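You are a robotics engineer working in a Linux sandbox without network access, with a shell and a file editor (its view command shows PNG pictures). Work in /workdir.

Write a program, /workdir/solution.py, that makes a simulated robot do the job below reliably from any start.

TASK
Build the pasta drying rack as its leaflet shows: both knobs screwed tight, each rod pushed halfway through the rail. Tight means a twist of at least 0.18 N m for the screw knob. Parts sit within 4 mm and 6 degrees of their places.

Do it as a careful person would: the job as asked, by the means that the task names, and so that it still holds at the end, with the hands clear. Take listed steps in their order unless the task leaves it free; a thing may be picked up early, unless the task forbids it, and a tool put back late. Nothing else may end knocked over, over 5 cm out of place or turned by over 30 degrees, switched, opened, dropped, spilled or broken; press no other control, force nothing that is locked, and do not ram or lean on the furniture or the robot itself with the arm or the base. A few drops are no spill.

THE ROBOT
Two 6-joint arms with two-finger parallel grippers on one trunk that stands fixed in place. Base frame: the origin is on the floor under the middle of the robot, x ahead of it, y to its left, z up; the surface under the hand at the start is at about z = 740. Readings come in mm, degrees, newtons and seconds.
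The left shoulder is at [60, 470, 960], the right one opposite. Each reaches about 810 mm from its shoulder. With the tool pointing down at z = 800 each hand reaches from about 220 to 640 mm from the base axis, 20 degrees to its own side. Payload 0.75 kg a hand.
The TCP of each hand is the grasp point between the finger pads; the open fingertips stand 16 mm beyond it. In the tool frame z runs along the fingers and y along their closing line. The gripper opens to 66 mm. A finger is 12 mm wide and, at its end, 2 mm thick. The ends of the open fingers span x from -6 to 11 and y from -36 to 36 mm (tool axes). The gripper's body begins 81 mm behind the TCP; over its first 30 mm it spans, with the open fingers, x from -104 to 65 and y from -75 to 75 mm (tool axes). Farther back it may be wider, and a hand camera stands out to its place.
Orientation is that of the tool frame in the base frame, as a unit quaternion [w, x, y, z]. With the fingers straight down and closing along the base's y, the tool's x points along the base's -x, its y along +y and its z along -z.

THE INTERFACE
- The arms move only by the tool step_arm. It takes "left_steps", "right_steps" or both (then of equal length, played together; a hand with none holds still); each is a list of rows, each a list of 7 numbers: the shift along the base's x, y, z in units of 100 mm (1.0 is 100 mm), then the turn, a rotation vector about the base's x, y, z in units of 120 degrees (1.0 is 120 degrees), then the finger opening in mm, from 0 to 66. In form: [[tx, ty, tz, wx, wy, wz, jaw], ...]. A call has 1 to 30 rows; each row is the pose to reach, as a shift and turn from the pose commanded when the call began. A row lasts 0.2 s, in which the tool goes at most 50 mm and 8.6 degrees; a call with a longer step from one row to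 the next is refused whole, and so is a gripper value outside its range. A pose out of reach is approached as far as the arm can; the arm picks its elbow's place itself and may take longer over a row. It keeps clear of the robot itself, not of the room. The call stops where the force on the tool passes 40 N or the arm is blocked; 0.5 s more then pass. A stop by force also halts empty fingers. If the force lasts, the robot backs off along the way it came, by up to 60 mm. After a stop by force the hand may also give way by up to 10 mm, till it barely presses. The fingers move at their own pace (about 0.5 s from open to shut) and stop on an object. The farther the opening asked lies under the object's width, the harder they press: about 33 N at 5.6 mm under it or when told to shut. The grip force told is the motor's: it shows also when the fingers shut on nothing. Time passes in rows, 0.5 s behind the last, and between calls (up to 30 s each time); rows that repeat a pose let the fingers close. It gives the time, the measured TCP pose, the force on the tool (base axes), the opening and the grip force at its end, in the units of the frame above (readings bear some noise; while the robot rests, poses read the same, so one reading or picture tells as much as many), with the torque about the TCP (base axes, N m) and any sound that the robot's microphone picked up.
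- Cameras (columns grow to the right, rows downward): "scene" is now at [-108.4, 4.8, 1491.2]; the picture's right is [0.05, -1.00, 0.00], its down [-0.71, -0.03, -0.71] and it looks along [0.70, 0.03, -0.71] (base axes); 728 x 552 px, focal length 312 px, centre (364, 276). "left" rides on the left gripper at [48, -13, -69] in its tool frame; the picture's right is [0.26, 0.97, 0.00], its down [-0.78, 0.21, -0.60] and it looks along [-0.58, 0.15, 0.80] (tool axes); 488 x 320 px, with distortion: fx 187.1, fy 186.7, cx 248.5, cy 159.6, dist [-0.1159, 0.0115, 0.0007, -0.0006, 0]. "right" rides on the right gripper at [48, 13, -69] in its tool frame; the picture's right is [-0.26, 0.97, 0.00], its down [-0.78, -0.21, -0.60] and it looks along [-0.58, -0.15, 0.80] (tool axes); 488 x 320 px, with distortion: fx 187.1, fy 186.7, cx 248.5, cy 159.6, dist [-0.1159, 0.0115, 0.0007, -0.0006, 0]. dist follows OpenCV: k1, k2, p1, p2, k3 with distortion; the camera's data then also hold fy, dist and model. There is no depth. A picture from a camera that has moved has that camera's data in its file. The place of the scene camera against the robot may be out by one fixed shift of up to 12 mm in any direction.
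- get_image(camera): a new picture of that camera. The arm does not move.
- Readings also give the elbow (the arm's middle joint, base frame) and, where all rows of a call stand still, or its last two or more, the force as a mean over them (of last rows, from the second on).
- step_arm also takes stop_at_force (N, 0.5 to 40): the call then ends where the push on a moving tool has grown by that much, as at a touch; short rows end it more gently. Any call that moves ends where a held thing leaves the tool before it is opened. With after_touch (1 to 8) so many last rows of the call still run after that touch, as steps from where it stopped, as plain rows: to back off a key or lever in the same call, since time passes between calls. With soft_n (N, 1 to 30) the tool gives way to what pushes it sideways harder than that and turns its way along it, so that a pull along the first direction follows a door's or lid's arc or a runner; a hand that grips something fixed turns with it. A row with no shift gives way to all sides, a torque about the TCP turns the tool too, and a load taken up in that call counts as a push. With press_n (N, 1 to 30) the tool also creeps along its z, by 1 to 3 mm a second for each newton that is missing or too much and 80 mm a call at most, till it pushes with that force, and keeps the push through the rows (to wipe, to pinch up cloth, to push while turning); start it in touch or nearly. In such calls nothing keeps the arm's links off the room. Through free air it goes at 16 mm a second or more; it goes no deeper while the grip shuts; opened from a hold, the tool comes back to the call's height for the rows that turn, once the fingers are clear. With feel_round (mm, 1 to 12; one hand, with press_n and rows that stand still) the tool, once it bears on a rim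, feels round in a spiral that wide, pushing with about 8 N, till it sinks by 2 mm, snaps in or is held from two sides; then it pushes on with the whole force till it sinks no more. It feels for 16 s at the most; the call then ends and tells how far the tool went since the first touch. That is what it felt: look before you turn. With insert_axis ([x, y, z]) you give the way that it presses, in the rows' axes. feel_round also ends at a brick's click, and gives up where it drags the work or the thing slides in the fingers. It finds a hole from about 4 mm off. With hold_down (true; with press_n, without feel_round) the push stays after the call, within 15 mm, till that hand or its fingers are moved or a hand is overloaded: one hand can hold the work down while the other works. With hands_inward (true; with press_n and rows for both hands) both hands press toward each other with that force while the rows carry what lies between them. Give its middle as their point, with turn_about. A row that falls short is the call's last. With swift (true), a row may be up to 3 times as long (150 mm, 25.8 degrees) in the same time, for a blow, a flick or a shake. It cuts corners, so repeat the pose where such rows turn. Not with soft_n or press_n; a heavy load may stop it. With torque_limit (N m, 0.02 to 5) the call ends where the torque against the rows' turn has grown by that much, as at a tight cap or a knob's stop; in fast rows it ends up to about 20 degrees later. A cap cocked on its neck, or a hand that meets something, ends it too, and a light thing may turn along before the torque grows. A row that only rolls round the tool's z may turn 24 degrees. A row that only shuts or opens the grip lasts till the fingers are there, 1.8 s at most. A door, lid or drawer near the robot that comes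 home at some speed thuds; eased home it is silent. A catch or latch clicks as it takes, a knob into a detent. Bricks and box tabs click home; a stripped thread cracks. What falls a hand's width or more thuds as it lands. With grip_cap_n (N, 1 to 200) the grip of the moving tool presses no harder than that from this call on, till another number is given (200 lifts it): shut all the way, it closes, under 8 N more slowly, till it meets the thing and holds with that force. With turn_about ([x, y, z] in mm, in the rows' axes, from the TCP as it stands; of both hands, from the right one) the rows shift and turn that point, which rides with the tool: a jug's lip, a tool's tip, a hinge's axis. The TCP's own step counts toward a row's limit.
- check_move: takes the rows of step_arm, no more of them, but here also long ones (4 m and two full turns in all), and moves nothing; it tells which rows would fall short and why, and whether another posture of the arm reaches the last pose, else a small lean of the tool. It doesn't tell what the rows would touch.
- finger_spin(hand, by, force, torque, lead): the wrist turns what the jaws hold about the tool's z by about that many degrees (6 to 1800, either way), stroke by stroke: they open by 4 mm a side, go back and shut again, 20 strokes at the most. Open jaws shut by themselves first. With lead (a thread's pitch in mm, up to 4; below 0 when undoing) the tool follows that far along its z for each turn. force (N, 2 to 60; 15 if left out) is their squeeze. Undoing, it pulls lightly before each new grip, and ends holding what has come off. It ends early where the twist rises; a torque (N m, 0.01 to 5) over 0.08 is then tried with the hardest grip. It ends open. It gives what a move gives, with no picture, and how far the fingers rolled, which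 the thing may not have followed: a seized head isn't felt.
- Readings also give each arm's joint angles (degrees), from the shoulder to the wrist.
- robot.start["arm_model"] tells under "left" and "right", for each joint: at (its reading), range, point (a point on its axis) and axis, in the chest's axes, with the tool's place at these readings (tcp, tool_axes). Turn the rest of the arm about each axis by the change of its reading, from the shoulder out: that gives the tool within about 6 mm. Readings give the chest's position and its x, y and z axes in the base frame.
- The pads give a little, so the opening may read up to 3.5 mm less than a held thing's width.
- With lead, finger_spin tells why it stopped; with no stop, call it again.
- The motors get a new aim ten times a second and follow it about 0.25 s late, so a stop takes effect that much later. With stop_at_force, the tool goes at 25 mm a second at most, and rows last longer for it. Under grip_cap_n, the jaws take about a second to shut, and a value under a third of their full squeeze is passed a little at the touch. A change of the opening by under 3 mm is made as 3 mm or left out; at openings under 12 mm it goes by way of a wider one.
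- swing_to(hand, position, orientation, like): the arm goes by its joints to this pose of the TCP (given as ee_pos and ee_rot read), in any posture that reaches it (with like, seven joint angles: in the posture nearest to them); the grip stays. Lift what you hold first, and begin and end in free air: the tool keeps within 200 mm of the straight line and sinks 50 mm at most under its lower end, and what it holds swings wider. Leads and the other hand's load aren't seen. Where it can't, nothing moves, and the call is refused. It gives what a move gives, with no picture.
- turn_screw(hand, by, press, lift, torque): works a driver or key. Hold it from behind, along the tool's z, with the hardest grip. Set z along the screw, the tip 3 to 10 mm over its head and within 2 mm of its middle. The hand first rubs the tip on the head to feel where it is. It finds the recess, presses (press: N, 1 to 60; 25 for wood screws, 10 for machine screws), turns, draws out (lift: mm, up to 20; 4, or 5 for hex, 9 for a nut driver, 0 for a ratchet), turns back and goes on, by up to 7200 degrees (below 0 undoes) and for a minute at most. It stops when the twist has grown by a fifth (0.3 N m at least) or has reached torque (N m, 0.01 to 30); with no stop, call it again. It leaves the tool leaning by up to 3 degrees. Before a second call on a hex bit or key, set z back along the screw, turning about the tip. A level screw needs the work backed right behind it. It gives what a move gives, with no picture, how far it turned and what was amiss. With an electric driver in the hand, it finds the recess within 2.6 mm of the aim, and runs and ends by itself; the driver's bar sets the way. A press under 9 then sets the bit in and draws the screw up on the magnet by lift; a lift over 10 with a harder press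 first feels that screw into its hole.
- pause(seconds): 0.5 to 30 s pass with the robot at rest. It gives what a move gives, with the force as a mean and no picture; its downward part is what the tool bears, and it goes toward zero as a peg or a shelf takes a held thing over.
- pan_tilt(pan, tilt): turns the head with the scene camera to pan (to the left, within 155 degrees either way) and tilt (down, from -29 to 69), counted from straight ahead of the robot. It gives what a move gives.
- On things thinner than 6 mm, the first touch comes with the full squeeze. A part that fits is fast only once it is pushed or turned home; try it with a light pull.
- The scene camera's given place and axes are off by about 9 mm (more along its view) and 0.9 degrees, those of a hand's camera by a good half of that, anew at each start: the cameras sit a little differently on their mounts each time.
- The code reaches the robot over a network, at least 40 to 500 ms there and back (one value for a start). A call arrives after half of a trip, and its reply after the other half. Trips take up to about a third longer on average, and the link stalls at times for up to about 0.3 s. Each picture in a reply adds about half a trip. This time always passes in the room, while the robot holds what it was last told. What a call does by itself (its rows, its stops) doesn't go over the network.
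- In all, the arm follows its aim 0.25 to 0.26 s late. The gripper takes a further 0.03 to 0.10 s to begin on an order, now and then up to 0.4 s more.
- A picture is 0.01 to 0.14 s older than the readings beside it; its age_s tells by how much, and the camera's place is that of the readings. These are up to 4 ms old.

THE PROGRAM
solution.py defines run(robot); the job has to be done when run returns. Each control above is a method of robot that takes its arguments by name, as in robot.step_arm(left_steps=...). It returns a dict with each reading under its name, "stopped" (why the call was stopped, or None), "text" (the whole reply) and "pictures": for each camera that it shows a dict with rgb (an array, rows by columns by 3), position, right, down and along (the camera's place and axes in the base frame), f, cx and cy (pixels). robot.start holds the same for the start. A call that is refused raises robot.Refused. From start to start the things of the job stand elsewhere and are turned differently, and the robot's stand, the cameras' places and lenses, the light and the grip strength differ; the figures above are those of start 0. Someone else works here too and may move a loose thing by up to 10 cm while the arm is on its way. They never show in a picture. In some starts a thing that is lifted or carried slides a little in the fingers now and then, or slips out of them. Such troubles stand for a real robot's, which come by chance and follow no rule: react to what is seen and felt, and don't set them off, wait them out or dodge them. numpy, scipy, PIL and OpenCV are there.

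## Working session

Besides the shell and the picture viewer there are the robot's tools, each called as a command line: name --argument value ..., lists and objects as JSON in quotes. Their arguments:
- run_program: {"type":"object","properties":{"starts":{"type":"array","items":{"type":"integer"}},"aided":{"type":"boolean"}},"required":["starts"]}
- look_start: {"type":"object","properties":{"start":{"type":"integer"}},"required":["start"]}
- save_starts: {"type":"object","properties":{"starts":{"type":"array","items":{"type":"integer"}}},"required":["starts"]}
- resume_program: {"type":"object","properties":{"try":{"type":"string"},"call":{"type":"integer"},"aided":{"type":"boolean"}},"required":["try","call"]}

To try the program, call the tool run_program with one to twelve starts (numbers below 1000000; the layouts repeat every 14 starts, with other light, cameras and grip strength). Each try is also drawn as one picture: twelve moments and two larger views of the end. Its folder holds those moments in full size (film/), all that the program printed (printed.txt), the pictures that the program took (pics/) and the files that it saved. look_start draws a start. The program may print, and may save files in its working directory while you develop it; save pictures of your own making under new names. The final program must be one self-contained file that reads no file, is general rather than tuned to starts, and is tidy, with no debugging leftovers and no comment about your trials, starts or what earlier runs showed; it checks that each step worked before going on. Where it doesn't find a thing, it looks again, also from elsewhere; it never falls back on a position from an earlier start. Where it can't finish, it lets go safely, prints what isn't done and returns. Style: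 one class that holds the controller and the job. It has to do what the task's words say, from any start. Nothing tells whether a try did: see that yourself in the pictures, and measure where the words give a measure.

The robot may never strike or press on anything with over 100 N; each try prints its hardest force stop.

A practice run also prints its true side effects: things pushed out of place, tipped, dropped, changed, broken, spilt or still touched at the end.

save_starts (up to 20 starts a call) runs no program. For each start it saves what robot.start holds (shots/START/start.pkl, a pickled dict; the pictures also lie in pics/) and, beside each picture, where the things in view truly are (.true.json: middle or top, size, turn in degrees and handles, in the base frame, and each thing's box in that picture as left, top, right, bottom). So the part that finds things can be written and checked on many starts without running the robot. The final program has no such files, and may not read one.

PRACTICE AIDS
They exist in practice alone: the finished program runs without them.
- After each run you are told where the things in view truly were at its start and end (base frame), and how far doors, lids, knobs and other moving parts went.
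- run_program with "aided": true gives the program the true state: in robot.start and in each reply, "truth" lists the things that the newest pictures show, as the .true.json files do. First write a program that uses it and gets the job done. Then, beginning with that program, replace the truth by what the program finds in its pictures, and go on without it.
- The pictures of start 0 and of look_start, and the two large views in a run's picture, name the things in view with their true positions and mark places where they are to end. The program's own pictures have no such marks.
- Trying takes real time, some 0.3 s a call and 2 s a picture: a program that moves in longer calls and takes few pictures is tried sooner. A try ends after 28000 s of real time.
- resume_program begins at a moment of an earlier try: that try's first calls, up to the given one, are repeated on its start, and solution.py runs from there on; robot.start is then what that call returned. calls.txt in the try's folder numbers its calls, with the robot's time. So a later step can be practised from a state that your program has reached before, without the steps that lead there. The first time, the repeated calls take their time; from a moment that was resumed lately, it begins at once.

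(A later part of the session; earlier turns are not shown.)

```bash
cd /workdir; grep "FORCED\|STATE\|NO PLAN\|SETBACK\|  lie \|search knob" runs/037_start*/log.txt | cut -c1-260 | head -150; cat dev/e14.py
```

```text
runs/037_start161/log.txt: search knob 2/2 in 3.9s [505.1 263.4 740.  171.5] [496.9  34.4 740.  -86.4]
runs/037_start161/log.txt:   lie rail 1 [(np.float64(1.0), 1106, np.float64(0.96), np.float64(0.0)), (np.float64(1.0), 1106, np.float64(0.96), np.float64(0.0)), (np.float64(-0.0), 810, np.float64(0.94), np.float64(0.0))]
runs/037_start161/log.txt:   lie knob 1 [(np.float64(1.0), 552, np.float64(0.83), np.float64(0.0)), (np.float64(1.0), 554, np.float64(0.84), np.float64(0.0)), (np.float64(0.3), 168, np.float64(0.62), np.float64(0.0)), (np.float64(0.3), 256, np.float64(0.66), n
runs/037_start161/log.txt:   lie knob 2 [(np.float64(1.0), 486, np.float64(0.83), np.float64(0.0)), (np.float64(1.0), 478, np.float64(0.83), np.float64(0.0)), (np.float64(0.3), 171, np.float64(0.61), np.float64(0.01)), (np.float64(0.3), 176, np.float64(0.59), 
runs/037_start161/log.txt:FORCED DROP knob 1 71.98914971702774 [ 532.8  235.9  784.6   82.6   18.6 -101.3]
runs/037_start161/log.txt: search knob 0/1 in 6.5s
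runs/037_start161/log.txt: search knob 1/1 in 5.7s [573.  203.3 749.5 -41.3]
runs/037_start161/log.txt:   lie rail 1 [(np.float64(1.0), 998, np.float64(0.96), np.float64(0.0)), (np.float64(1.0), 1000, np.float64(0.96), np.float64(0.0)), (np.float64(-0.0), 717, np.float64(0.95), np.float64(0.0))]
runs/037_start161/log.txt:   lie knob 2 [(np.float64(1.0), 236, np.float64(0.77), np.float64(0.0)), (np.float64(1.0), 240, np.float64(0.77), np.float64(0.0)), (np.float64(0.3), 98, np.float64(0.56), np.float64(0.03)), (np.float64(0.3), 106, np.float64(0.55), n
runs/037_start161/log.txt: search knob 0/1 in 10.0s
runs/037_start161/log.txt: search knob 0/1 in 11.7s
runs/037_start161/log.txt: search knob 0/1 in 6.6s
runs/037_start161/log.txt:   lie rail 1 [(np.float64(1.0), 666, np.float64(0.96), np.float64(0.0)), (np.float64(1.0), 666, np.float64(0.96), np.float64(0.0)), (np.float64(-0.0), 540, np.float64(0.95), np.float64(0.0))]
runs/037_start161/log.txt:   lie knob 2 [(np.float64(1.0), 248, np.float64(0.81), np.float64(0.0)), (np.float64(1.0), 250, np.float64(0.81), np.float64(0.0)), (np.float64(0.3), 128, np.float64(0.59), np.float64(0.01)), (np.float64(0.3), 85, np.float64(0.63), n
runs/037_start161/log.txt: search knob 2/2 in 14.0s [497.2  33.5 740.  172.7] [584.1 194.3 740.   82.6]
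runs/037_start161/log.txt:   lie rail 1 [(np.float64(1.0), 1323, np.float64(0.96), np.float64(0.0)), (np.float64(1.0), 1324, np.float64(0.96), np.float64(0.0)), (np.float64(0.0), 949, np.float64(0.95), np.float64(0.0))]
runs/037_start161/log.txt:   lie knob 1 [(np.float64(1.0), 470, np.float64(0.8), np.float64(0.0)), (np.float64(1.0), 468, np.float64(0.8), np.float64(0.0)), (np.float64(0.3), 158, np.float64(0.6), np.float64(0.01)), (np.float64(0.3), 216, np.float64(0.71), np.
runs/037_start161/log.txt:   lie knob 2 [(np.float64(1.0), 260, np.float64(0.73), np.float64(0.01)), (np.float64(1.0), 258, np.float64(0.72), np.float64(0.01)), (np.float64(0.3), 203, np.float64(0.61), np.float64(0.02)), (np.float64(0.3), 225, np.float64(0.59)
runs/037_start161/log.txt:STATE {'knob 1': np.float64(1.0), 'knob 2': np.float64(0.34)}
runs/037_start161/log.txt:SETBACK the knob 2 is not where it was
runs/037_start161/log.txt: search knob 0/1 in 9.7s
runs/037_start161/log.txt: search knob 0/1 in 7.4s
runs/037_start161/log.txt: search knob 0/1 in 9.1s
runs/037_start161/log.txt:   lie rail 1 [(np.float64(1.0), 720, np.float64(0.96), np.float64(0.0)), (np.float64(1.0), 720, np.float64(0.96), np.float64(0.0)), (np.float64(-0.0), 577, np.float64(0.95), np.float64(0.0))]
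runs/037_start161/log.txt:   lie knob 1 [(np.float64(1.0), 286, np.float64(0.81), np.float64(0.0)), (np.float64(1.0), 277, np.float64(0.81), np.float64(0.0)), (np.float64(0.3), 112, np.float64(0.58), np.float64(0.0)), (np.float64(0.3), 124, np.float64(0.68), n
runs/037_start161/log.txt: search knob 0/1 in 4.8s
runs/037_start161/log.txt: search knob 0/1 in 5.0s
runs/037_start161/log.txt: search knob 1/1 in 5.1s [590.2 191.4 768.   -0. ]
runs/037_start161/log.txt:   lie rail 1 [(np.float64(1.0), 710, np.float64(0.96), np.float64(0.0)), (np.float64(1.0), 709, np.float64(0.96), np.float64(0.0)), (np.float64(0.0), 596, np.float64(0.95), np.float64(0.0))]
runs/037_start161/log.txt:   lie knob 1 [(np.float64(1.0), 340, np.float64(0.83), np.float64(0.0)), (np.float64(1.0), 347, np.float64(0.84), np.float64(0.0)), (np.float64(0.3), 176, np.float64(0.7), np.float64(0.01)), (np.float64(0.3), 96, np.float64(0.49), np
runs/037_start161/log.txt: search knob 1/2 in 4.2s [ 495.8   35.4  740.  -146.9]
runs/037_start161/log.txt: search knob 0/1 in 4.3s
runs/037_start161/log.txt: search knob 1/1 in 5.3s [571.5 205.3 749.5 -36.6]
runs/037_start161/log.txt:   lie rail 1 [(np.float64(1.0), 1427, np.float64(0.97), np.float64(0.0)), (np.float64(1.0), 1426, np.float64(0.97), np.float64(0.0)), (np.float64(-0.0), 986, np.float64(0.95), np.float64(0.0))]
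runs/037_start161/log.txt:   lie knob 1 [(np.float64(1.0), 434, np.float64(0.82), np.float64(0.0)), (np.float64(1.0), 436, np.float64(0.82), np.float64(0.0)), (np.float64(0.3), 136, np.float64(0.57), np.float64(0.01)), (np.float64(0.3), 232, np.float64(0.73), 
runs/037_start161/log.txt: search knob 1/1 in 5.3s [585.  196.1 740.   66.2]
runs/037_start161/log.txt:   lie rail 1 [(np.float64(1.0), 918, np.float64(0.96), np.float64(0.0)), (np.float64(1.0), 918, np.float64(0.96), np.float64(0.0)), (np.float64(-0.0), 678, np.float64(0.93), np.float64(0.0))]
runs/037_start161/log.txt:   lie knob 1 [(np.float64(1.0), 342, np.float64(0.8), np.float64(0.0)), (np.float64(1.0), 340, np.float64(0.81), np.float64(0.0)), (np.float64(0.3), 124, np.float64(0.65), np.float64(0.02)), (np.float64(0.3), 117, np.float64(0.67), n
runs/037_start161/log.txt:STATE {'knob 1': np.float64(1.0)}
runs/037_start161/log.txt:FORCED DROP knob 1 83.94308980523812 [ 523.   265.8  798.8   51.    99.3 -122.6]
runs/037_start161/log.txt: search knob 0/2 in 6.8s
runs/037_start161/log.txt: search knob 0/2 in 5.2s
runs/037_start161/log.txt: search knob 0/2 in 5.9s
runs/037_start161/log.txt:   lie rail 1 [(np.float64(1.0), 756, np.float64(0.96), np.float64(0.0)), (np.float64(1.0), 752, np.float64(0.96), np.float64(0.0)), (np.float64(0.0), 573, np.float64(0.93), np.float64(0.0))]
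runs/037_start161/log.txt: search knob 1/2 in 4.5s [ 585.3  254.6  740.  -166.2]
runs/037_start161/log.txt: search knob 0/1 in 4.6s
runs/037_start161/log.txt: search knob 0/1 in 4.6s
runs/037_start161/log.txt: search knob 0/1 in 4.7s
runs/037_start161/log.txt:   lie rail 1 [(np.float64(1.0), 842, np.float64(0.96), np.float64(0.0)), (np.float64(1.0), 844, np.float64(0.96), np.float64(0.0)), (np.float64(-0.0), 710, np.float64(0.94), np.float64(0.0))]
runs/037_start161/log.txt: search knob 0/2 in 4.9s
runs/037_start161/log.txt: search knob 0/2 in 4.9s
runs/037_start161/log.txt: search knob 0/2 in 5.0s
runs/037_start161/log.txt: search knob 0/2 in 5.0s
runs/037_start161/log.txt: search knob 1/2 in 4.8s [590.  249.6 768.    0. ]
runs/037_start161/log.txt: search knob 0/1 in 5.0s
runs/037_start161/log.txt:   lie rail 1 [(np.float64(1.0), 1366, np.float64(0.97), np.float64(0.0)), (np.float64(1.0), 1366, np.float64(0.97), np.float64(0.0)), (np.float64(0.0), 930, np.float64(0.94), np.float64(0.0))]
runs/037_start161/log.txt:   lie knob 1 [(np.float64(-1.0), 296, np.float64(0.71), np.float64(0.0)), (np.float64(1.0), 284, np.float64(0.69), np.float64(0.01)), (np.float64(0.3), 212, np.float64(0.56), np.float64(0.02)), (np.float64(0.3), 263, np.float64(0.59)
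runs/037_start161/log.txt: search knob 0/1 in 4.0s
runs/037_start161/log.txt: search knob 0/1 in 4.0s
runs/037_start161/log.txt: search knob 0/1 in 3.8s
runs/037_start161/log.txt:   lie rail 1 [(np.float64(1.0), 770, np.float64(0.97), np.float64(0.0)), (np.float64(1.0), 770, np.float64(0.97), np.float64(0.0)), (np.float64(-0.0), 578, np.float64(0.95), np.float64(0.0))]
runs/037_start161/log.txt:   lie knob 1 [(np.float64(0.3), 204, np.float64(0.78), np.float64(0.0)), (np.float64(1.0), 135, np.float64(0.65), np.float64(0.06)), (np.float64(0.3), 127, np.float64(0.57), np.float64(0.01)), (np.float64(0.3), 144, np.float64(0.6), 
runs/037_start161/log.txt:STATE {'knob 1': np.float64(0.34)}
runs/037_start161/log.txt:SETBACK the knob 1 is not where it was
runs/037_start161/log.txt: search knob 0/2 in 3.5s
runs/037_start161/log.txt: search knob 1/2 in 3.3s [576.9 253.  749.5 -53.6]
runs/037_start161/log.txt: search knob 1/1 in 3.6s [577.8 205.5 749.5 -65.5]
runs/037_start161/log.txt:   lie rail 1 [(np.float64(1.0), 856, np.float64(0.97), np.float64(0.0)), (np.float64(1.0), 854, np.float64(0.97), np.float64(0.0)), (np.float64(-0.0), 624, np.float64(0.96), np.float64(0.0))]
runs/037_start161/log.txt: search knob 0/2 in 3.4s
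runs/037_start161/log.txt: search knob 0/2 in 3.7s
runs/037_start161/log.txt: search knob 0/2 in 3.3s
runs/037_start161/log.txt:   lie rail 1 [(np.float64(1.0), 757, np.float64(0.96), np.float64(0.0)), (np.float64(1.0), 759, np.float64(0.96), np.float64(0.0)), (np.float64(-0.0), 571, np.float64(0.94), np.float64(0.0))]
runs/037_start161/log.txt: search knob 0/2 in 3.2s
runs/037_start161/log.txt: search knob 0/2 in 3.3s
runs/037_start161/log.txt: search knob 0/2 in 3.4s
runs/037_start161/log.txt: search knob 1/2 in 3.2s [591.5 251.3 768.   -0. ]
runs/037_start161/log.txt: search knob 0/1 in 3.3s
runs/037_start161/log.txt:   lie rail 1 [(np.float64(1.0), 1094, np.float64(0.96), np.float64(0.0)), (np.float64(1.0), 1096, np.float64(0.96), np.float64(0.0)), (np.float64(0.0), 775, np.float64(0.94), np.float64(0.01))]
runs/037_start161/log.txt: search knob 1/2 in 3.2s [584.6 247.5 740.  -70.9]
runs/037_start161/log.txt: search knob 1/1 in 3.6s [583.8 194.  740.   42.1]
runs/037_start161/log.txt:   lie rail 1 [(np.float64(1.0), 1034, np.float64(0.97), np.float64(0.0)), (np.float64(1.0), 1034, np.float64(0.97), np.float64(0.0)), (np.float64(0.0), 789, np.float64(0.95), np.float64(0.0))]
runs/037_start161/log.txt:STATE {}
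runs/037_start163/log.txt: search knob 2/2 in 9.4s [ 522.3 -334.3  740.    44.9] [ 621.2 -114.4  740.  -173. ]
runs/037_start163/log.txt:   lie rail 1 [(np.float64(1.0), 1542, np.float64(0.97), np.float64(0.0)), (np.float64(1.0), 1542, np.float64(0.97), np.float64(0.0)), (np.float64(-0.0), 1120, np.float64(0.96), np.float64(0.01))]
runs/037_start163/log.txt:   lie knob 1 [(np.float64(1.0), 562, np.float64(0.89), np.float64(0.0)), (np.float64(1.0), 570, np.float64(0.87), np.float64(0.0)), (np.float64(0.3), 101, np.float64(0.53), np.float64(0.03)), (np.float64(0.3), 226, np.float64(0.63), 
runs/037_start163/log.txt:   lie knob 2 [(np.float64(1.0), 494, np.float64(0.87), np.float64(0.0)), (np.float64(1.0), 489, np.float64(0.85), np.float64(0.0)), (np.float64(0.3), 162, np.float64(0.65), np.float64(0.01)), (np.float64(0.3), 178, np.float64(0.56), 
runs/037_start163/log.txt:SETBACK the knob 1 is not where it was
runs/037_start163/log.txt: search knob 1/1 in 6.0s [ 590.1 -266.   740.   -48.8]
runs/037_start163/log.txt:   lie rail 1 [(np.float64(1.0), 1098, np.float64(0.97), np.float64(0.0)), (np.float64(1.0), 1097, np.float64(0.97), np.float64(0.0)), (np.float64(0.0), 746, np.float64(0.95), np.float64(0.0))]
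runs/037_start163/log.txt:   lie knob 1 [(np.float64(1.0), 364, np.float64(0.77), np.float64(0.0)), (np.float64(1.0), 360, np.float64(0.8), np.float64(0.0)), (np.float64(0.3), 124, np.float64(0.59), np.float64(0.01)), (np.float64(0.3), 100, np.float64(0.52), n
runs/037_start163/log.txt:   lie knob 2 [(np.float64(1.0), 341, np.float64(0.81), np.float64(0.0)), (np.float64(1.0), 344, np.float64(0.81), np.float64(0.0)), (np.float64(0.3), 148, np.float64(0.63), np.float64(0.01)), (np.float64(0.3), 162, np.float64(0.62), 
runs/037_start163/log.txt:FORCED DROP knob 1 76.44420771523656 [295.6 -68.3 786.7  18.6  80.1 -68.9]
runs/037_start163/log.txt: search knob 0/1 in 13.9s
runs/037_start163/log.txt: search knob 0/1 in 11.7s
runs/037_start163/log.txt: search knob 0/1 in 6.9s
runs/037_start163/log.txt:   lie rail 1 [(np.float64(1.0), 691, np.float64(0.96), np.float64(0.0)), (np.float64(1.0), 688, np.float64(0.96), np.float64(0.0)), (np.float64(0.0), 530, np.float64(0.95), np.float64(0.0))]
runs/037_start163/log.txt:   lie knob 2 [(np.float64(1.0), 341, np.float64(0.81), np.float64(0.0)), (np.float64(1.0), 340, np.float64(0.82), np.float64(0.0)), (np.float64(0.3), 150, np.float64(0.62), np.float64(0.0)), (np.float64(0.3), 134, np.float64(0.59), n
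runs/037_start163/log.txt: search knob 0/1 in 16.8s
runs/037_start163/log.txt: search knob 0/1 in 18.1s
runs/037_start163/log.txt: search knob 0/1 in 13.1s
runs/037_start163/log.txt:   lie rail 1 [(np.float64(1.0), 719, np.float64(0.96), np.float64(0.0)), (np.float64(1.0), 722, np.float64(0.96), np.float64(0.0)), (np.float64(-0.0), 548, np.float64(0.95), np.float64(0.0))]
runs/037_start163/log.txt:   lie knob 2 [(np.float64(1.0), 277, np.float64(0.81), np.float64(0.0)), (np.float64(1.0), 281, np.float64(0.81), np.float64(0.0)), (np.float64(0.3), 120, np.float64(0.62), np.float64(0.0)), (np.float64(0.3), 108, np.float64(0.59), n
runs/037_start163/log.txt: search knob 1/2 in 8.0s [ 623.  -111.8  740.    89.3]
runs/037_start163/log.txt: search knob 0/1 in 4.9s
runs/037_start163/log.txt: search knob 0/1 in 4.6s
runs/037_start163/log.txt: search knob 0/1 in 4.8s
runs/037_start163/log.txt:   lie rail 1 [(np.float64(1.0), 1046, np.float64(0.96), np.float64(0.0)), (np.float64(1.0), 1045, np.float64(0.96), np.float64(0.0)), (np.float64(-0.0), 854, np.float64(0.95), np.float64(0.0))]
runs/037_start163/log.txt:   lie knob 1 [(np.float64(1.0), 574, np.float64(0.84), np.float64(0.0)), (np.float64(1.0), 581, np.float64(0.85), np.float64(0.0)), (np.float64(0.3), 230, np.float64(0.65), np.float64(0.02)), (np.float64(0.3), 259, np.float64(0.7), n
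runs/037_start163/log.txt: search knob 0/1 in 4.9s
runs/037_start163/log.txt: search knob 1/1 in 3.9s [255.2 -20.9 749.5 -85.4]
runs/037_start163/log.txt:   lie rail 1 [(np.float64(1.0), 934, np.float64(0.97), np.float64(0.0)), (np.float64(1.0), 932, np.float64(0.97), np.float64(0.0)), (np.float64(0.0), 661, np.float64(0.95), np.float64(0.0))]
runs/037_start163/log.txt:   lie knob 1 [(np.float64(1.0), 328, np.float64(0.79), np.float64(0.0)), (np.float64(1.0), 326, np.float64(0.8), np.float64(0.0)), (np.float64(0.3), 154, np.float64(0.65), np.float64(0.0)), (np.float64(0.3), 118, np.float64(0.58), np
runs/037_start163/log.txt:STATE {'knob 1': np.float64(1.0)}
runs/037_start163/log.txt:FORCED DROP knob 1 83.30689649269212 [298.  -93.5 789.3  61.3  61.7  50.4]
runs/037_start163/log.txt: search knob 0/2 in 7.0s
runs/037_start163/log.txt: search knob 1/2 in 7.9s [267.3 -49.7 749.5 -21.7]
runs/037_start163/log.txt: search knob 0/1 in 6.5s
runs/037_start163/log.txt: search knob 0/1 in 9.2s
runs/037_start163/log.txt:   lie rail 1 [(np.float64(1.0), 951, np.float64(0.97), np.float64(0.0)), (np.float64(1.0), 952, np.float64(0.97), np.float64(0.0)), (np.float64(0.0), 714, np.float64(0.95), np.float64(0.0))]
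runs/037_start163/log.txt:   lie knob 1 [(np.float64(0.3), 282, np.float64(0.76), np.float64(0.0)), (np.float64(1.0), 156, np.float64(0.78), np.float64(0.06)), (np.float64(0.3), 284, np.float64(0.76), np.float64(0.0)), (np.float64(0.3), 55, np.float64(0.52), n
runs/037_start163/log.txt: search knob 1/1 in 5.5s [ 248.5  -44.6  740.  -177.4]
runs/037_start163/log.txt:   lie rail 1 [(np.float64(1.0), 930, np.float64(0.97), np.float64(0.0)), (np.float64(1.0), 930, np.float64(0.97), np.float64(0.0)), (np.float64(0.0), 716, np.float64(0.95), np.float64(0.0))]
runs/037_start163/log.txt:   lie knob 1 [(np.float64(0.3), 348, np.float64(0.78), np.float64(0.0)), (np.float64(1.0), 164, np.float64(0.68), np.float64(0.09)), (np.float64(0.3), 347, np.float64(0.78), np.float64(0.0)), (np.float64(0.3), 77, np.float64(0.58), n
runs/037_start163/log.txt: search knob 1/2 in 4.4s [764.4 187.5 740.    5.5]
runs/037_start163/log.txt: search knob 1/1 in 4.4s [ 281.8  -55.9  740.  -114.2]
runs/037_start163/log.txt:   lie rail 1 [(np.float64(1.0), 1240, np.float64(0.96), np.float64(0.0)), (np.float64(1.0), 1236, np.float64(0.96), np.float64(0.0)), (np.float64(0.0), 902, np.float64(0.95), np.float64(0.0))]
runs/037_start163/log.txt: search knob 0/2 in 4.3s
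runs/037_start163/log.txt: search knob 1/2 in 5.2s [268.1 -49.4 749.5 -22.1]
runs/037_start163/log.txt: search knob 0/1 in 4.7s
runs/037_start163/log.txt: search knob 0/1 in 4.0s
runs/037_start163/log.txt:   lie rail 1 [(np.float64(1.0), 892, np.float64(0.96), np.float64(0.0)), (np.float64(1.0), 890, np.float64(0.96), np.float64(0.0)), (np.float64(-0.0), 662, np.float64(0.95), np.float64(0.0))]
runs/037_start163/log.txt:   lie knob 1 [(np.float64(0.3), 332, np.float64(0.79), np.float64(0.0)), (np.float64(1.0), 140, np.float64(0.6), np.float64(0.1)), (np.float64(0.3), 332, np.float64(0.79), np.float64(0.0)), (np.float64(0.3), 84, np.float64(0.55), np.
runs/037_start163/log.txt:STATE {'knob 1': np.float64(0.34)}
runs/037_start163/log.txt:STATE {'knob 1': np.float64(1.0)}
runs/037_start164/log.txt: search knob 2/2 in 5.9s [ 570.7  149.2  740.  -139.5] [297.2 -76.1 740.   82.8]
runs/037_start164/log.txt:   lie rail 1 [(np.float64(1.0), 884, np.float64(0.96), np.float64(0.0)), (np.float64(1.0), 882, np.float64(0.96), np.float64(0.0)), (np.float64(0.0), 738, np.float64(0.95), np.float64(0.0))]
runs/037_start164/log.txt:   lie knob 1 [(np.float64(1.0), 559, np.float64(0.86), np.float64(0.0)), (np.float64(1.0), 559, np.float64(0.91), np.float64(0.0)), (np.float64(0.3), 202, np.float64(0.63), np.float64(0.02)), (np.float64(0.3), 290, np.float64(0.66), 
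runs/037_start164/log.txt:   lie knob 2 [(np.float64(1.0), 470, np.float64(0.91), np.float64(0.0)), (np.float64(1.0), 468, np.float64(0.9), np.float64(0.0)), (np.float64(0.3), 207, np.float64(0.69), np.float64(0.18)), (np.float64(0.3), 194, np.float64(0.74), n
runs/037_start164/log.txt:FORCED DROP knob 2 78.58105321579541 [ 289.9 -111.9  785.9   64.7   44.8   11. ]
runs/037_start164/log.txt: search knob 1/1 in 7.9s [ 242.9 -128.3  740.   139.7]
runs/037_start164/log.txt:   lie rail 1 [(np.float64(1.0), 859, np.float64(0.96), np.float64(0.0)), (np.float64(1.0), 858, np.float64(0.96), np.float64(0.0)), (np.float64(0.0), 703, np.float64(0.94), np.float64(0.0))]
runs/037_start164/log.txt:   lie knob 1 [(np.float64(1.0), 325, np.float64(0.86), np.float64(0.0)), (np.float64(1.0), 320, np.float64(0.82), np.float64(0.0)), (np.float64(0.3), 148, np.float64(0.63), np.float64(0.0)), (np.float64(0.3), 186, np.float64(0.71), n
runs/037_start164/log.txt: search knob 0/1 in 5.4s
runs/037_start164/log.txt: search knob 0/1 in 5.4s
runs/037_start164/log.txt: search knob 0/1 in 11.5s
runs/037_start164/log.txt:   lie rail 1 [(np.float64(1.0), 612, np.float64(0.96), np.float64(0.0)), (np.float64(1.0), 613, np.float64(0.96), np.float64(0.0)), (np.float64(0.0), 468, np.float64(0.95), np.float64(0.0))]
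runs/037_start164/log.txt:   lie knob 1 [(np.float64(1.0), 260, np.float64(0.82), np.float64(0.0)), (np.float64(1.0), 264, np.float64(0.85), np.float64(0.0)), (np.float64(0.3), 102, np.float64(0.55), np.float64(0.0)), (np.float64(0.3), 114, np.float64(0.56), n
runs/037_start164/log.txt: search knob 1/2 in 7.3s [572.2 147.1 740.  158.2]
runs/037_start164/log.txt: search knob 0/1 in 14.8s
runs/037_start164/log.txt: search knob 0/1 in 16.7s
def _main(d):
    r=np.random.default_rng(int(abs(d.reply['left_ee_pos'][0]*1000+d.reply['right_ee_pos'][1]*10)))
    d.wake_up(); d.scan()
    h=SHAPES['knob'].holds[0]
    for k in range(3):
        try:
            ups=[n for n in d.loose('knob') if d.where(n)[2,2]>.9]
            plan=cheapest(d.choose(n,HANDS,h,(pose(60*Z)@d.where(n))[None],45*Z) for n in ups)
            if not plan: break
            name,hand=plan.name,plan.hand
            d.fetch(plan)
            places,costs=d.free_places(name,lambda p:d.within_reach([hand],p),pose())
            tilt=r.uniform(125,165) if k!=1 else r.uniform(50,110)
            while True:
                T=pose([0,0,r.uniform(45,60)])@np.repeat(places[:25],24,0)@np.tile(turns(Z,24),(25,1,1))
                T=T@about(Y,tilt)@about(Z,r.uniform(0,360,len(T)))
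                c=d.strain(hand,T@inv(d.nodes[name].T),50)
                if np.isfinite(c.min()): break
                tilt-=8
            d.travel(hand,d.reach(hand,T[c.argmin()]@inv(d.nodes[name].T)))
            log('FORCED DROP',name,tilt,twist(d.where(name)))
            d.set_jaw(hand,d.opening[hand]+10); d.send(hand,np.array([d.aim[hand]]*5)); d.set_jaw(hand,0)
            d.recover()
            for j in range(4):
                bad=[n for n in d.loose('knob') if d.where(n)[2,2]<.9]
                log('STATE',{n:round(d.where(n)[2,2],2) for n in d.loose('knob')})
                if not bad: break
                try:
                    if not d.relocate(bad[0],lambda p:d.within_reach(HANDS,p)): log('NO PLAN'); break
                except Setback as e:
                    log('SETBACK',e); d.recover()
        except Setback as e:
            log('SETBACK',e); d.recover()
```

```bash
cd /workdir; for r in 020 022 023 024 025 028 030; do grep -H "SETBACK" runs/${r}_start*/log.txt 2>/dev/null | cut -c1-150; done | head -120
```

```text
runs/020_start16/log.txt:SETBACK the base 1 is not where it was
runs/020_start17/log.txt:SETBACK the rod 2 has shifted in the fingers
runs/020_start17/log.txt:SETBACK the left arm found no free way
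runs/020_start17/log.txt:SETBACK the left arm found no free way
runs/020_start17/log.txt:SETBACK the left arm found no free way
runs/020_start17/log.txt:SETBACK the left arm found no free way
runs/020_start17/log.txt:SETBACK the left arm found no free way
runs/020_start17/log.txt:SETBACK the left arm found no free way
runs/020_start17/log.txt:SETBACK the left arm found no free way
runs/020_start17/log.txt:SETBACK the left arm found no free way
runs/020_start17/log.txt:SETBACK the left arm found no free way
runs/020_start17/log.txt:SETBACK the left arm found no free way
runs/020_start17/log.txt:SETBACK the post 2 is not where it was
runs/020_start17/log.txt:SETBACK the left arm found no free way
runs/020_start17/log.txt:SETBACK the post 1 is not where it was
runs/020_start17/log.txt:SETBACK the post 1 is not where it was
runs/020_start17/log.txt:SETBACK the post 1 is not where it was
runs/020_start19/log.txt:SETBACK the post 2 is not where it was
runs/020_start19/log.txt:SETBACK the post 2 is not where it was
runs/020_start19/log.txt:SETBACK the post 2 is not where it was
runs/020_start19/log.txt:SETBACK the post 2 is not where it was
runs/020_start19/log.txt:SETBACK the post 2 is not where it was
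runs/020_start19/log.txt:SETBACK the post 2 is not where it was
runs/020_start19/log.txt:SETBACK the post 2 is not where it was
runs/020_start19/log.txt:SETBACK the post 2 is not where it was
runs/020_start19/log.txt:SETBACK the post 2 is not where it was
runs/020_start19/log.txt:SETBACK the post 2 is not where it was
runs/020_start19/log.txt:SETBACK the post 2 is not where it was
runs/020_start19/log.txt:SETBACK the post 2 is not where it was
runs/020_start19/log.txt:SETBACK the post 2 is not where it was
runs/020_start19/log.txt:SETBACK the post 2 is not where it was
runs/020_start19/log.txt:SETBACK the post 2 is not where it was
runs/020_start19/log.txt:SETBACK the post 2 is not where it was
runs/020_start22/log.txt:SETBACK the knob 2 is not where it was
runs/020_start22/log.txt:SETBACK the knob 2 is not where it was
runs/020_start23/log.txt:SETBACK the base 1 is not where it was
runs/020_start23/log.txt:SETBACK the knob 2 is out of reach
runs/020_start23/log.txt:SETBACK the knob 2 is out of reach
runs/020_start23/log.txt:SETBACK the knob 2 is out of reach
runs/020_start23/log.txt:SETBACK the knob 2 is out of reach
runs/020_start23/log.txt:SETBACK the knob 2 is out of reach
runs/020_start23/log.txt:SETBACK the knob 2 is out of reach
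runs/020_start23/log.txt:SETBACK the knob 2 is out of reach
runs/020_start23/log.txt:SETBACK the knob 2 is out of reach
runs/020_start23/log.txt:SETBACK the knob 2 is out of reach
runs/020_start23/log.txt:SETBACK the knob 2 is out of reach
runs/020_start23/log.txt:SETBACK the knob 2 is out of reach
runs/020_start23/log.txt:SETBACK the knob 2 is out of reach
runs/020_start23/log.txt:SETBACK the knob 2 is out of reach
runs/020_start23/log.txt:SETBACK the knob 2 is out of reach
runs/020_start23/log.txt:SETBACK the knob 2 is out of reach
runs/020_start26/log.txt:SETBACK the base 1 is not where it was
runs/020_start26/log.txt:SETBACK the left arm found no free way
runs/020_start26/log.txt:SETBACK not seen on the rack: post 2
runs/020_start27/log.txt:SETBACK the base 1 is not where it was
runs/020_start27/log.txt:SETBACK the post 2 is not where it was
runs/020_start27/log.txt:SETBACK the knob 2 is not where it was
runs/020_start27/log.txt:SETBACK the left arm found no free way home
runs/020_start27/log.txt:SETBACK the knob 2 is not where it was
runs/020_start27/log.txt:SETBACK the knob 2 is not where it was
runs/020_start27/log.txt:SETBACK the knob 2 is not where it was
runs/020_start27/log.txt:SETBACK the knob 2 is not where it was
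runs/020_start27/log.txt:SETBACK the knob 2 is not where it was
runs/020_start27/log.txt:SETBACK the knob 2 is not where it was
runs/020_start27/log.txt:SETBACK the knob 2 is not where it was
runs/020_start27/log.txt:SETBACK the knob 2 is not where it was
runs/020_start27/log.txt:SETBACK the knob 2 is not where it was
runs/020_start27/log.txt:SETBACK the knob 2 is not where it was
runs/020_start27/log.txt:SETBACK the knob 2 is not where it was
runs/020_start27/log.txt:SETBACK the knob 2 is not where it was
runs/022_start23/log.txt:SETBACK the base 1 is not where it was
runs/022_start23/log.txt:SETBACK the knob 2 has shifted in the fingers
runs/022_start23/log.txt:SETBACK the rail 1 does not go home
runs/022_start23/log.txt:SETBACK the post 2 is out of reach
runs/022_start23/log.txt:SETBACK the post 2 is not where it was
runs/022_start23/log.txt:SETBACK the post 2 is out of reach
runs/022_start23/log.txt:SETBACK the post 2 is out of reach
runs/022_start23/log.txt:SETBACK the post 2 is out of reach
runs/022_start23/log.txt:SETBACK the post 2 is out of reach
runs/022_start23/log.txt:SETBACK the post 2 is out of reach
runs/022_start23/log.txt:SETBACK the post 2 is out of reach
runs/022_start23/log.txt:SETBACK the post 2 is out of reach
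runs/022_start23/log.txt:SETBACK the post 2 is out of reach
runs/022_start23/log.txt:SETBACK the post 2 is out of reach
runs/022_start23/log.txt:SETBACK the post 2 is out of reach
runs/022_start23/log.txt:SETBACK the post 2 is out of reach
runs/022_start27/log.txt:SETBACK the base 1 is not where it was
runs/022_start27/log.txt:SETBACK the base 1 is not where it was
runs/022_start27/log.txt:SETBACK the base 1 is not where it was
runs/022_start27/log.txt:SETBACK the base 1 is not where it was
runs/022_start27/log.txt:SETBACK the base 1 is not where it was
runs/022_start27/log.txt:SETBACK the base 1 is not where it was
runs/022_start27/log.txt:SETBACK the base 1 is not where it was
runs/022_start27/log.txt:SETBACK the base 1 is not where it was
runs/022_start27/log.txt:SETBACK the base 1 is not where it was
runs/022_start27/log.txt:SETBACK the base 1 is not where it was
runs/022_start27/log.txt:SETBACK the base 1 is not where it was
runs/022_start27/log.txt:SETBACK the base 1 is not where it was
runs/022_start27/log.txt:SETBACK the base 1 is not where it was
runs/022_start27/log.txt:SETBACK the base 1 is not where it was
runs/022_start27/log.txt:SETBACK the left arm found no free way home
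runs/022_start27/log.txt:SETBACK the base 1 is not where it was
runs/023_start101/log.txt:SETBACK the right arm does not reach
runs/023_start102/log.txt:SETBACK the left arm found no free way
runs/023_start102/log.txt:SETBACK the left arm found no free way home
runs/023_start102/log.txt:SETBACK the left arm found no free way home
runs/023_start102/log.txt:SETBACK the left arm found no free way home
runs/023_start102/log.txt:SETBACK the left arm found no free way home
runs/023_start102/log.txt:SETBACK the left arm found no free way home
runs/023_start102/log.txt:SETBACK the left arm found no free way home
runs/023_start102/log.txt:SETBACK the left arm found no free way home
runs/023_start102/log.txt:SETBACK the left arm found no free way home
runs/023_start102/log.txt:SETBACK the left arm found no free way home
runs/023_start102/log.txt:SETBACK the left arm found no free way home
runs/023_start102/log.txt:SETBACK the left arm found no free way home
runs/023_start102/log.txt:SETBACK the left arm found no free way home
runs/023_start102/log.txt:SETBACK the left arm found no free way home
runs/023_start102/log.txt:SETBACK the left arm found no free way home
runs/023_start102/log.txt:SETBACK the left arm found no free way home
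runs/023_start103/log.txt:SETBACK the rod 4 is not where it was
```

```bash
cd /workdir; diff -r dev/src_036 src | head -200; wc -l src/*
```

```text
diff -r dev/src_036/b_see.py src/b_see.py
364,371c364,367
<             for view in views + views:
<                 fit = self.fit(view, kind, T, self.resting(T, 2.5), around)
<                 T = fit.T if fit.share > 0.45 else T
<             fits = [self.fit(view, kind, T, self.resting(T, 2.5) + self.leeway(view, T), around) for view in views]
<             share, wrong = self.tally(fits)
<             if share > 0.7 and wrong < (0.12 if kind == "base" else 0.06):
<                 fitted.append((sum(1.5 * f.matched - 0.5 * f.shown for f in fits), T))
<                 sure += [T] * int(share > 0.8 and wrong < 0.02)
---
>             option = self.polish(kind, T, views, around)
>             if option.share > 0.7 and option.wrong < (0.12 if kind == "base" else 0.06):
>                 fitted.append(option)
>                 sure += [option.T] * int(option.share > 0.8 and option.wrong < 0.02)
373,375c369,371
<         for _, T in sorted(fitted, key=lambda g: -g[0]):
<             if len(found) < count and not any(overlap(T, other, 12) for other in found):
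<                 found.append(T)
---
>         for option in sorted(fitted, key=lambda option: -option.worth):
>             if len(found) < count and not any(overlap(option.T, other, 12) for other in found):
>                 found.append(option.T)
376a373,381
> 
>     def polish(self, kind, T, views, surroundings):
>         """Improves a guess at the pose of a part on the table with these pictures, and rates it."""
>         for view in views + views:
>             fit = self.fit(view, kind, T, self.resting(T, 2.5), surroundings)
>             T = fit.T if fit.share > 0.45 else T
>         fits = [self.fit(view, kind, T, self.resting(T, 2.5) + self.leeway(view, T), surroundings) for view in views]
>         share, wrong = self.tally(fits)
>         return SimpleNamespace(T=T, share=share, wrong=wrong, worth=sum(1.5 * f.matched - 0.5 * f.shown for f in fits))
diff -r dev/src_036/d_job.py src/d_job.py
81,90c81,92
<     def roll_over(self, name, views):
<         """Takes a rail to lie on its next side if the holes in these pictures say so."""
<         T, around = self.where(name), self.surroundings(name)
<         rolled = T @ about(X, 90)
<         rolled[2, 3] = TABLE + np.abs(rolled[2, 1:3]) @ [13, 12]
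<         before, after = (sum(self.fit(view, "rail", option, self.resting(option, 2.5), around).score for view in views)
<                          for option in (T, rolled))
<         log("   roll", before, after)
<         if after > before + 20:
<             self.add(name, None, rolled, self.resting(rolled, 2), "rail")
---
>     def check_lie(self, name, views):
>         """Takes a rail or knob to lie in whichever of its ways these pictures bear out best; from afar they look alike."""
>         kind, now, around = self.nodes[name].kind, self.where(name), self.surroundings(name)
>         middle = SHAPES[kind].inside.mean(0, keepdims=True)
>         headings = turns(Z, 8) if kind == "knob" else about(Z, [np.arctan2(now[1, 0], now[0, 0]) / DEG])
>         options = [pose((carry(now, middle) - carry(T, middle))[0] * [1, 1, 0] + TABLE * Z) @ T
>                    for lie in SHAPES[kind].lies for T in headings[:1 if abs(lie[2, 2]) == 1 else None] @ lie]
>         rated = [self.polish(kind, T, views, around) for T in [now] + options]
>         log("   lie", name, [(round(r.T[2, 2], 1), round(r.worth), round(r.share, 2), round(r.wrong, 2)) for r in rated])
>         best = max(rated, key=lambda option: option.worth)
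>         if best.worth > rated[0].worth + 10 and best.T[:3, 2] @ now[:3, 2] < 0.9:
>             self.add(name, None, best.T, self.resting(best.T, 2), kind)
236,237c238,239
<             for name in self.loose("rail"):
<                 self.roll_over(name, views)
---
>             for name in self.loose("rail") + self.loose("knob"):
>                 self.check_lie(name, views)
   404 src/a_geom.py
   400 src/b_see.py
   243 src/c_move.py
   241 src/d_job.py
    63 src/e_base.py
   239 src/f_hand.py
   264 src/g_build.py
    97 src/z_run.py
  1951 total
```

```bash
cd /workdir; for r in 023 025 028 030; do for d in runs/${r}_start*; do echo -n "$d: "; grep "SETBACK" $d/log.txt 2>/dev/null | cut -c9-80 | uniq -c | tr -s ' ' | tr '\n' ';' | cut -c1-400; echo; done; done; for d in runs/036_start*; do echo -n "$d: "; cat $d/printed.txt | tr '\n' ';' | cut -c1-400; echo; done
```

```text
runs/023_start100: 
runs/023_start101:  1 the right arm does not reach;

runs/023_start102:  1 the left arm found no free way; 15 the left arm found no free way home;

runs/023_start103:  1 the rod 4 is not where it was;

runs/023_start104:  1 the rail 1 has slipped out; 1 the rod 4 did not stay in its place; 7 the right arm found no free way home; 1 the left arm found no free way;

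runs/023_start105:  1 the hand missed the knob 1; 2 the post 1 is out of reach;

runs/023_start106:  1 the base 1 is not where it was; 1 the rod 2 has slipped out;

runs/023_start107:  1 the base 1 is not where it was; 1 the post 1 has slipped out; 1 the rod 7 is out of reach;

runs/023_start108:  1 the base 1 is not where it was;

runs/023_start109:  1 the rod 2 does not go in; 1 the left arm found no free way; 14 it found no way there; nothing moved;

runs/023_start110:  1 the base 1 is not where it was;

runs/023_start111:  1 the post 1 is not where it was; 1 the post 1 has slipped out; 1 the post 1 is out of reach;

runs/025_start124: 
runs/025_start125: 
runs/025_start126:  1 the base 1 is not where it was ;

runs/025_start127: 
runs/025_start128:  1 the knob 2 is not where it was ; 1 the knob 2 has shifted in the fingers ;

runs/025_start129: 
runs/025_start130: 
runs/025_start131: 
runs/025_start132: 
runs/025_start133: 
runs/025_start134:  1 the knob 1 has shifted in the fingers ;

runs/025_start135: 
runs/028_start136:  1 the post 2 does not go in ;

runs/028_start137: 
runs/028_start138: 
runs/028_start139: 
runs/028_start140: 
runs/028_start141:  1 the base 1 is not where it was ;

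runs/028_start142: 
runs/028_start143:  1 the knob 1 did not stay in its place ; 1 the base 1 is not where it was ; 1 no rail is within reach ;

runs/028_start144: 
runs/028_start145:  1 the base 1 is not where it was ;

runs/028_start146: 
runs/028_start147:  1 the post 2 does not go in ; 1 the post 2 is not where it was ;

runs/030_start148:  1 the knob 2 is not where it was ;

runs/030_start149: 
runs/030_start150: 
runs/030_start151: 
runs/030_start152:  1 the base 1 is not where it was ;

runs/030_start153: 
runs/030_start154:  1 the right arm was stopped on its way ; 7 the rail 1 does not go in ;

runs/030_start155: 
runs/030_start156:  1 the base 1 is not where it was ;

runs/030_start157:  1 the knob 1 is not where it was ;

runs/030_start158:  1 the rail 1 is not where it was ;

runs/030_start159: 
runs/036_start160: Setback: the post 2 has slipped out;The rack is built.;

runs/036_start161: The rack is built.;

runs/036_start162: The rack is built.;

runs/036_start163: The rack is built.;

runs/036_start164: The rack is built.;

runs/036_start165: The rack is built.;

runs/036_start166: The rack is built.;

runs/036_start167: The rack is built.;

runs/036_start168: The rack is built.;

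runs/036_start169: The rack is built.;

runs/036_start170: The rack is built.;

runs/036_start171: The rack is built.;
```

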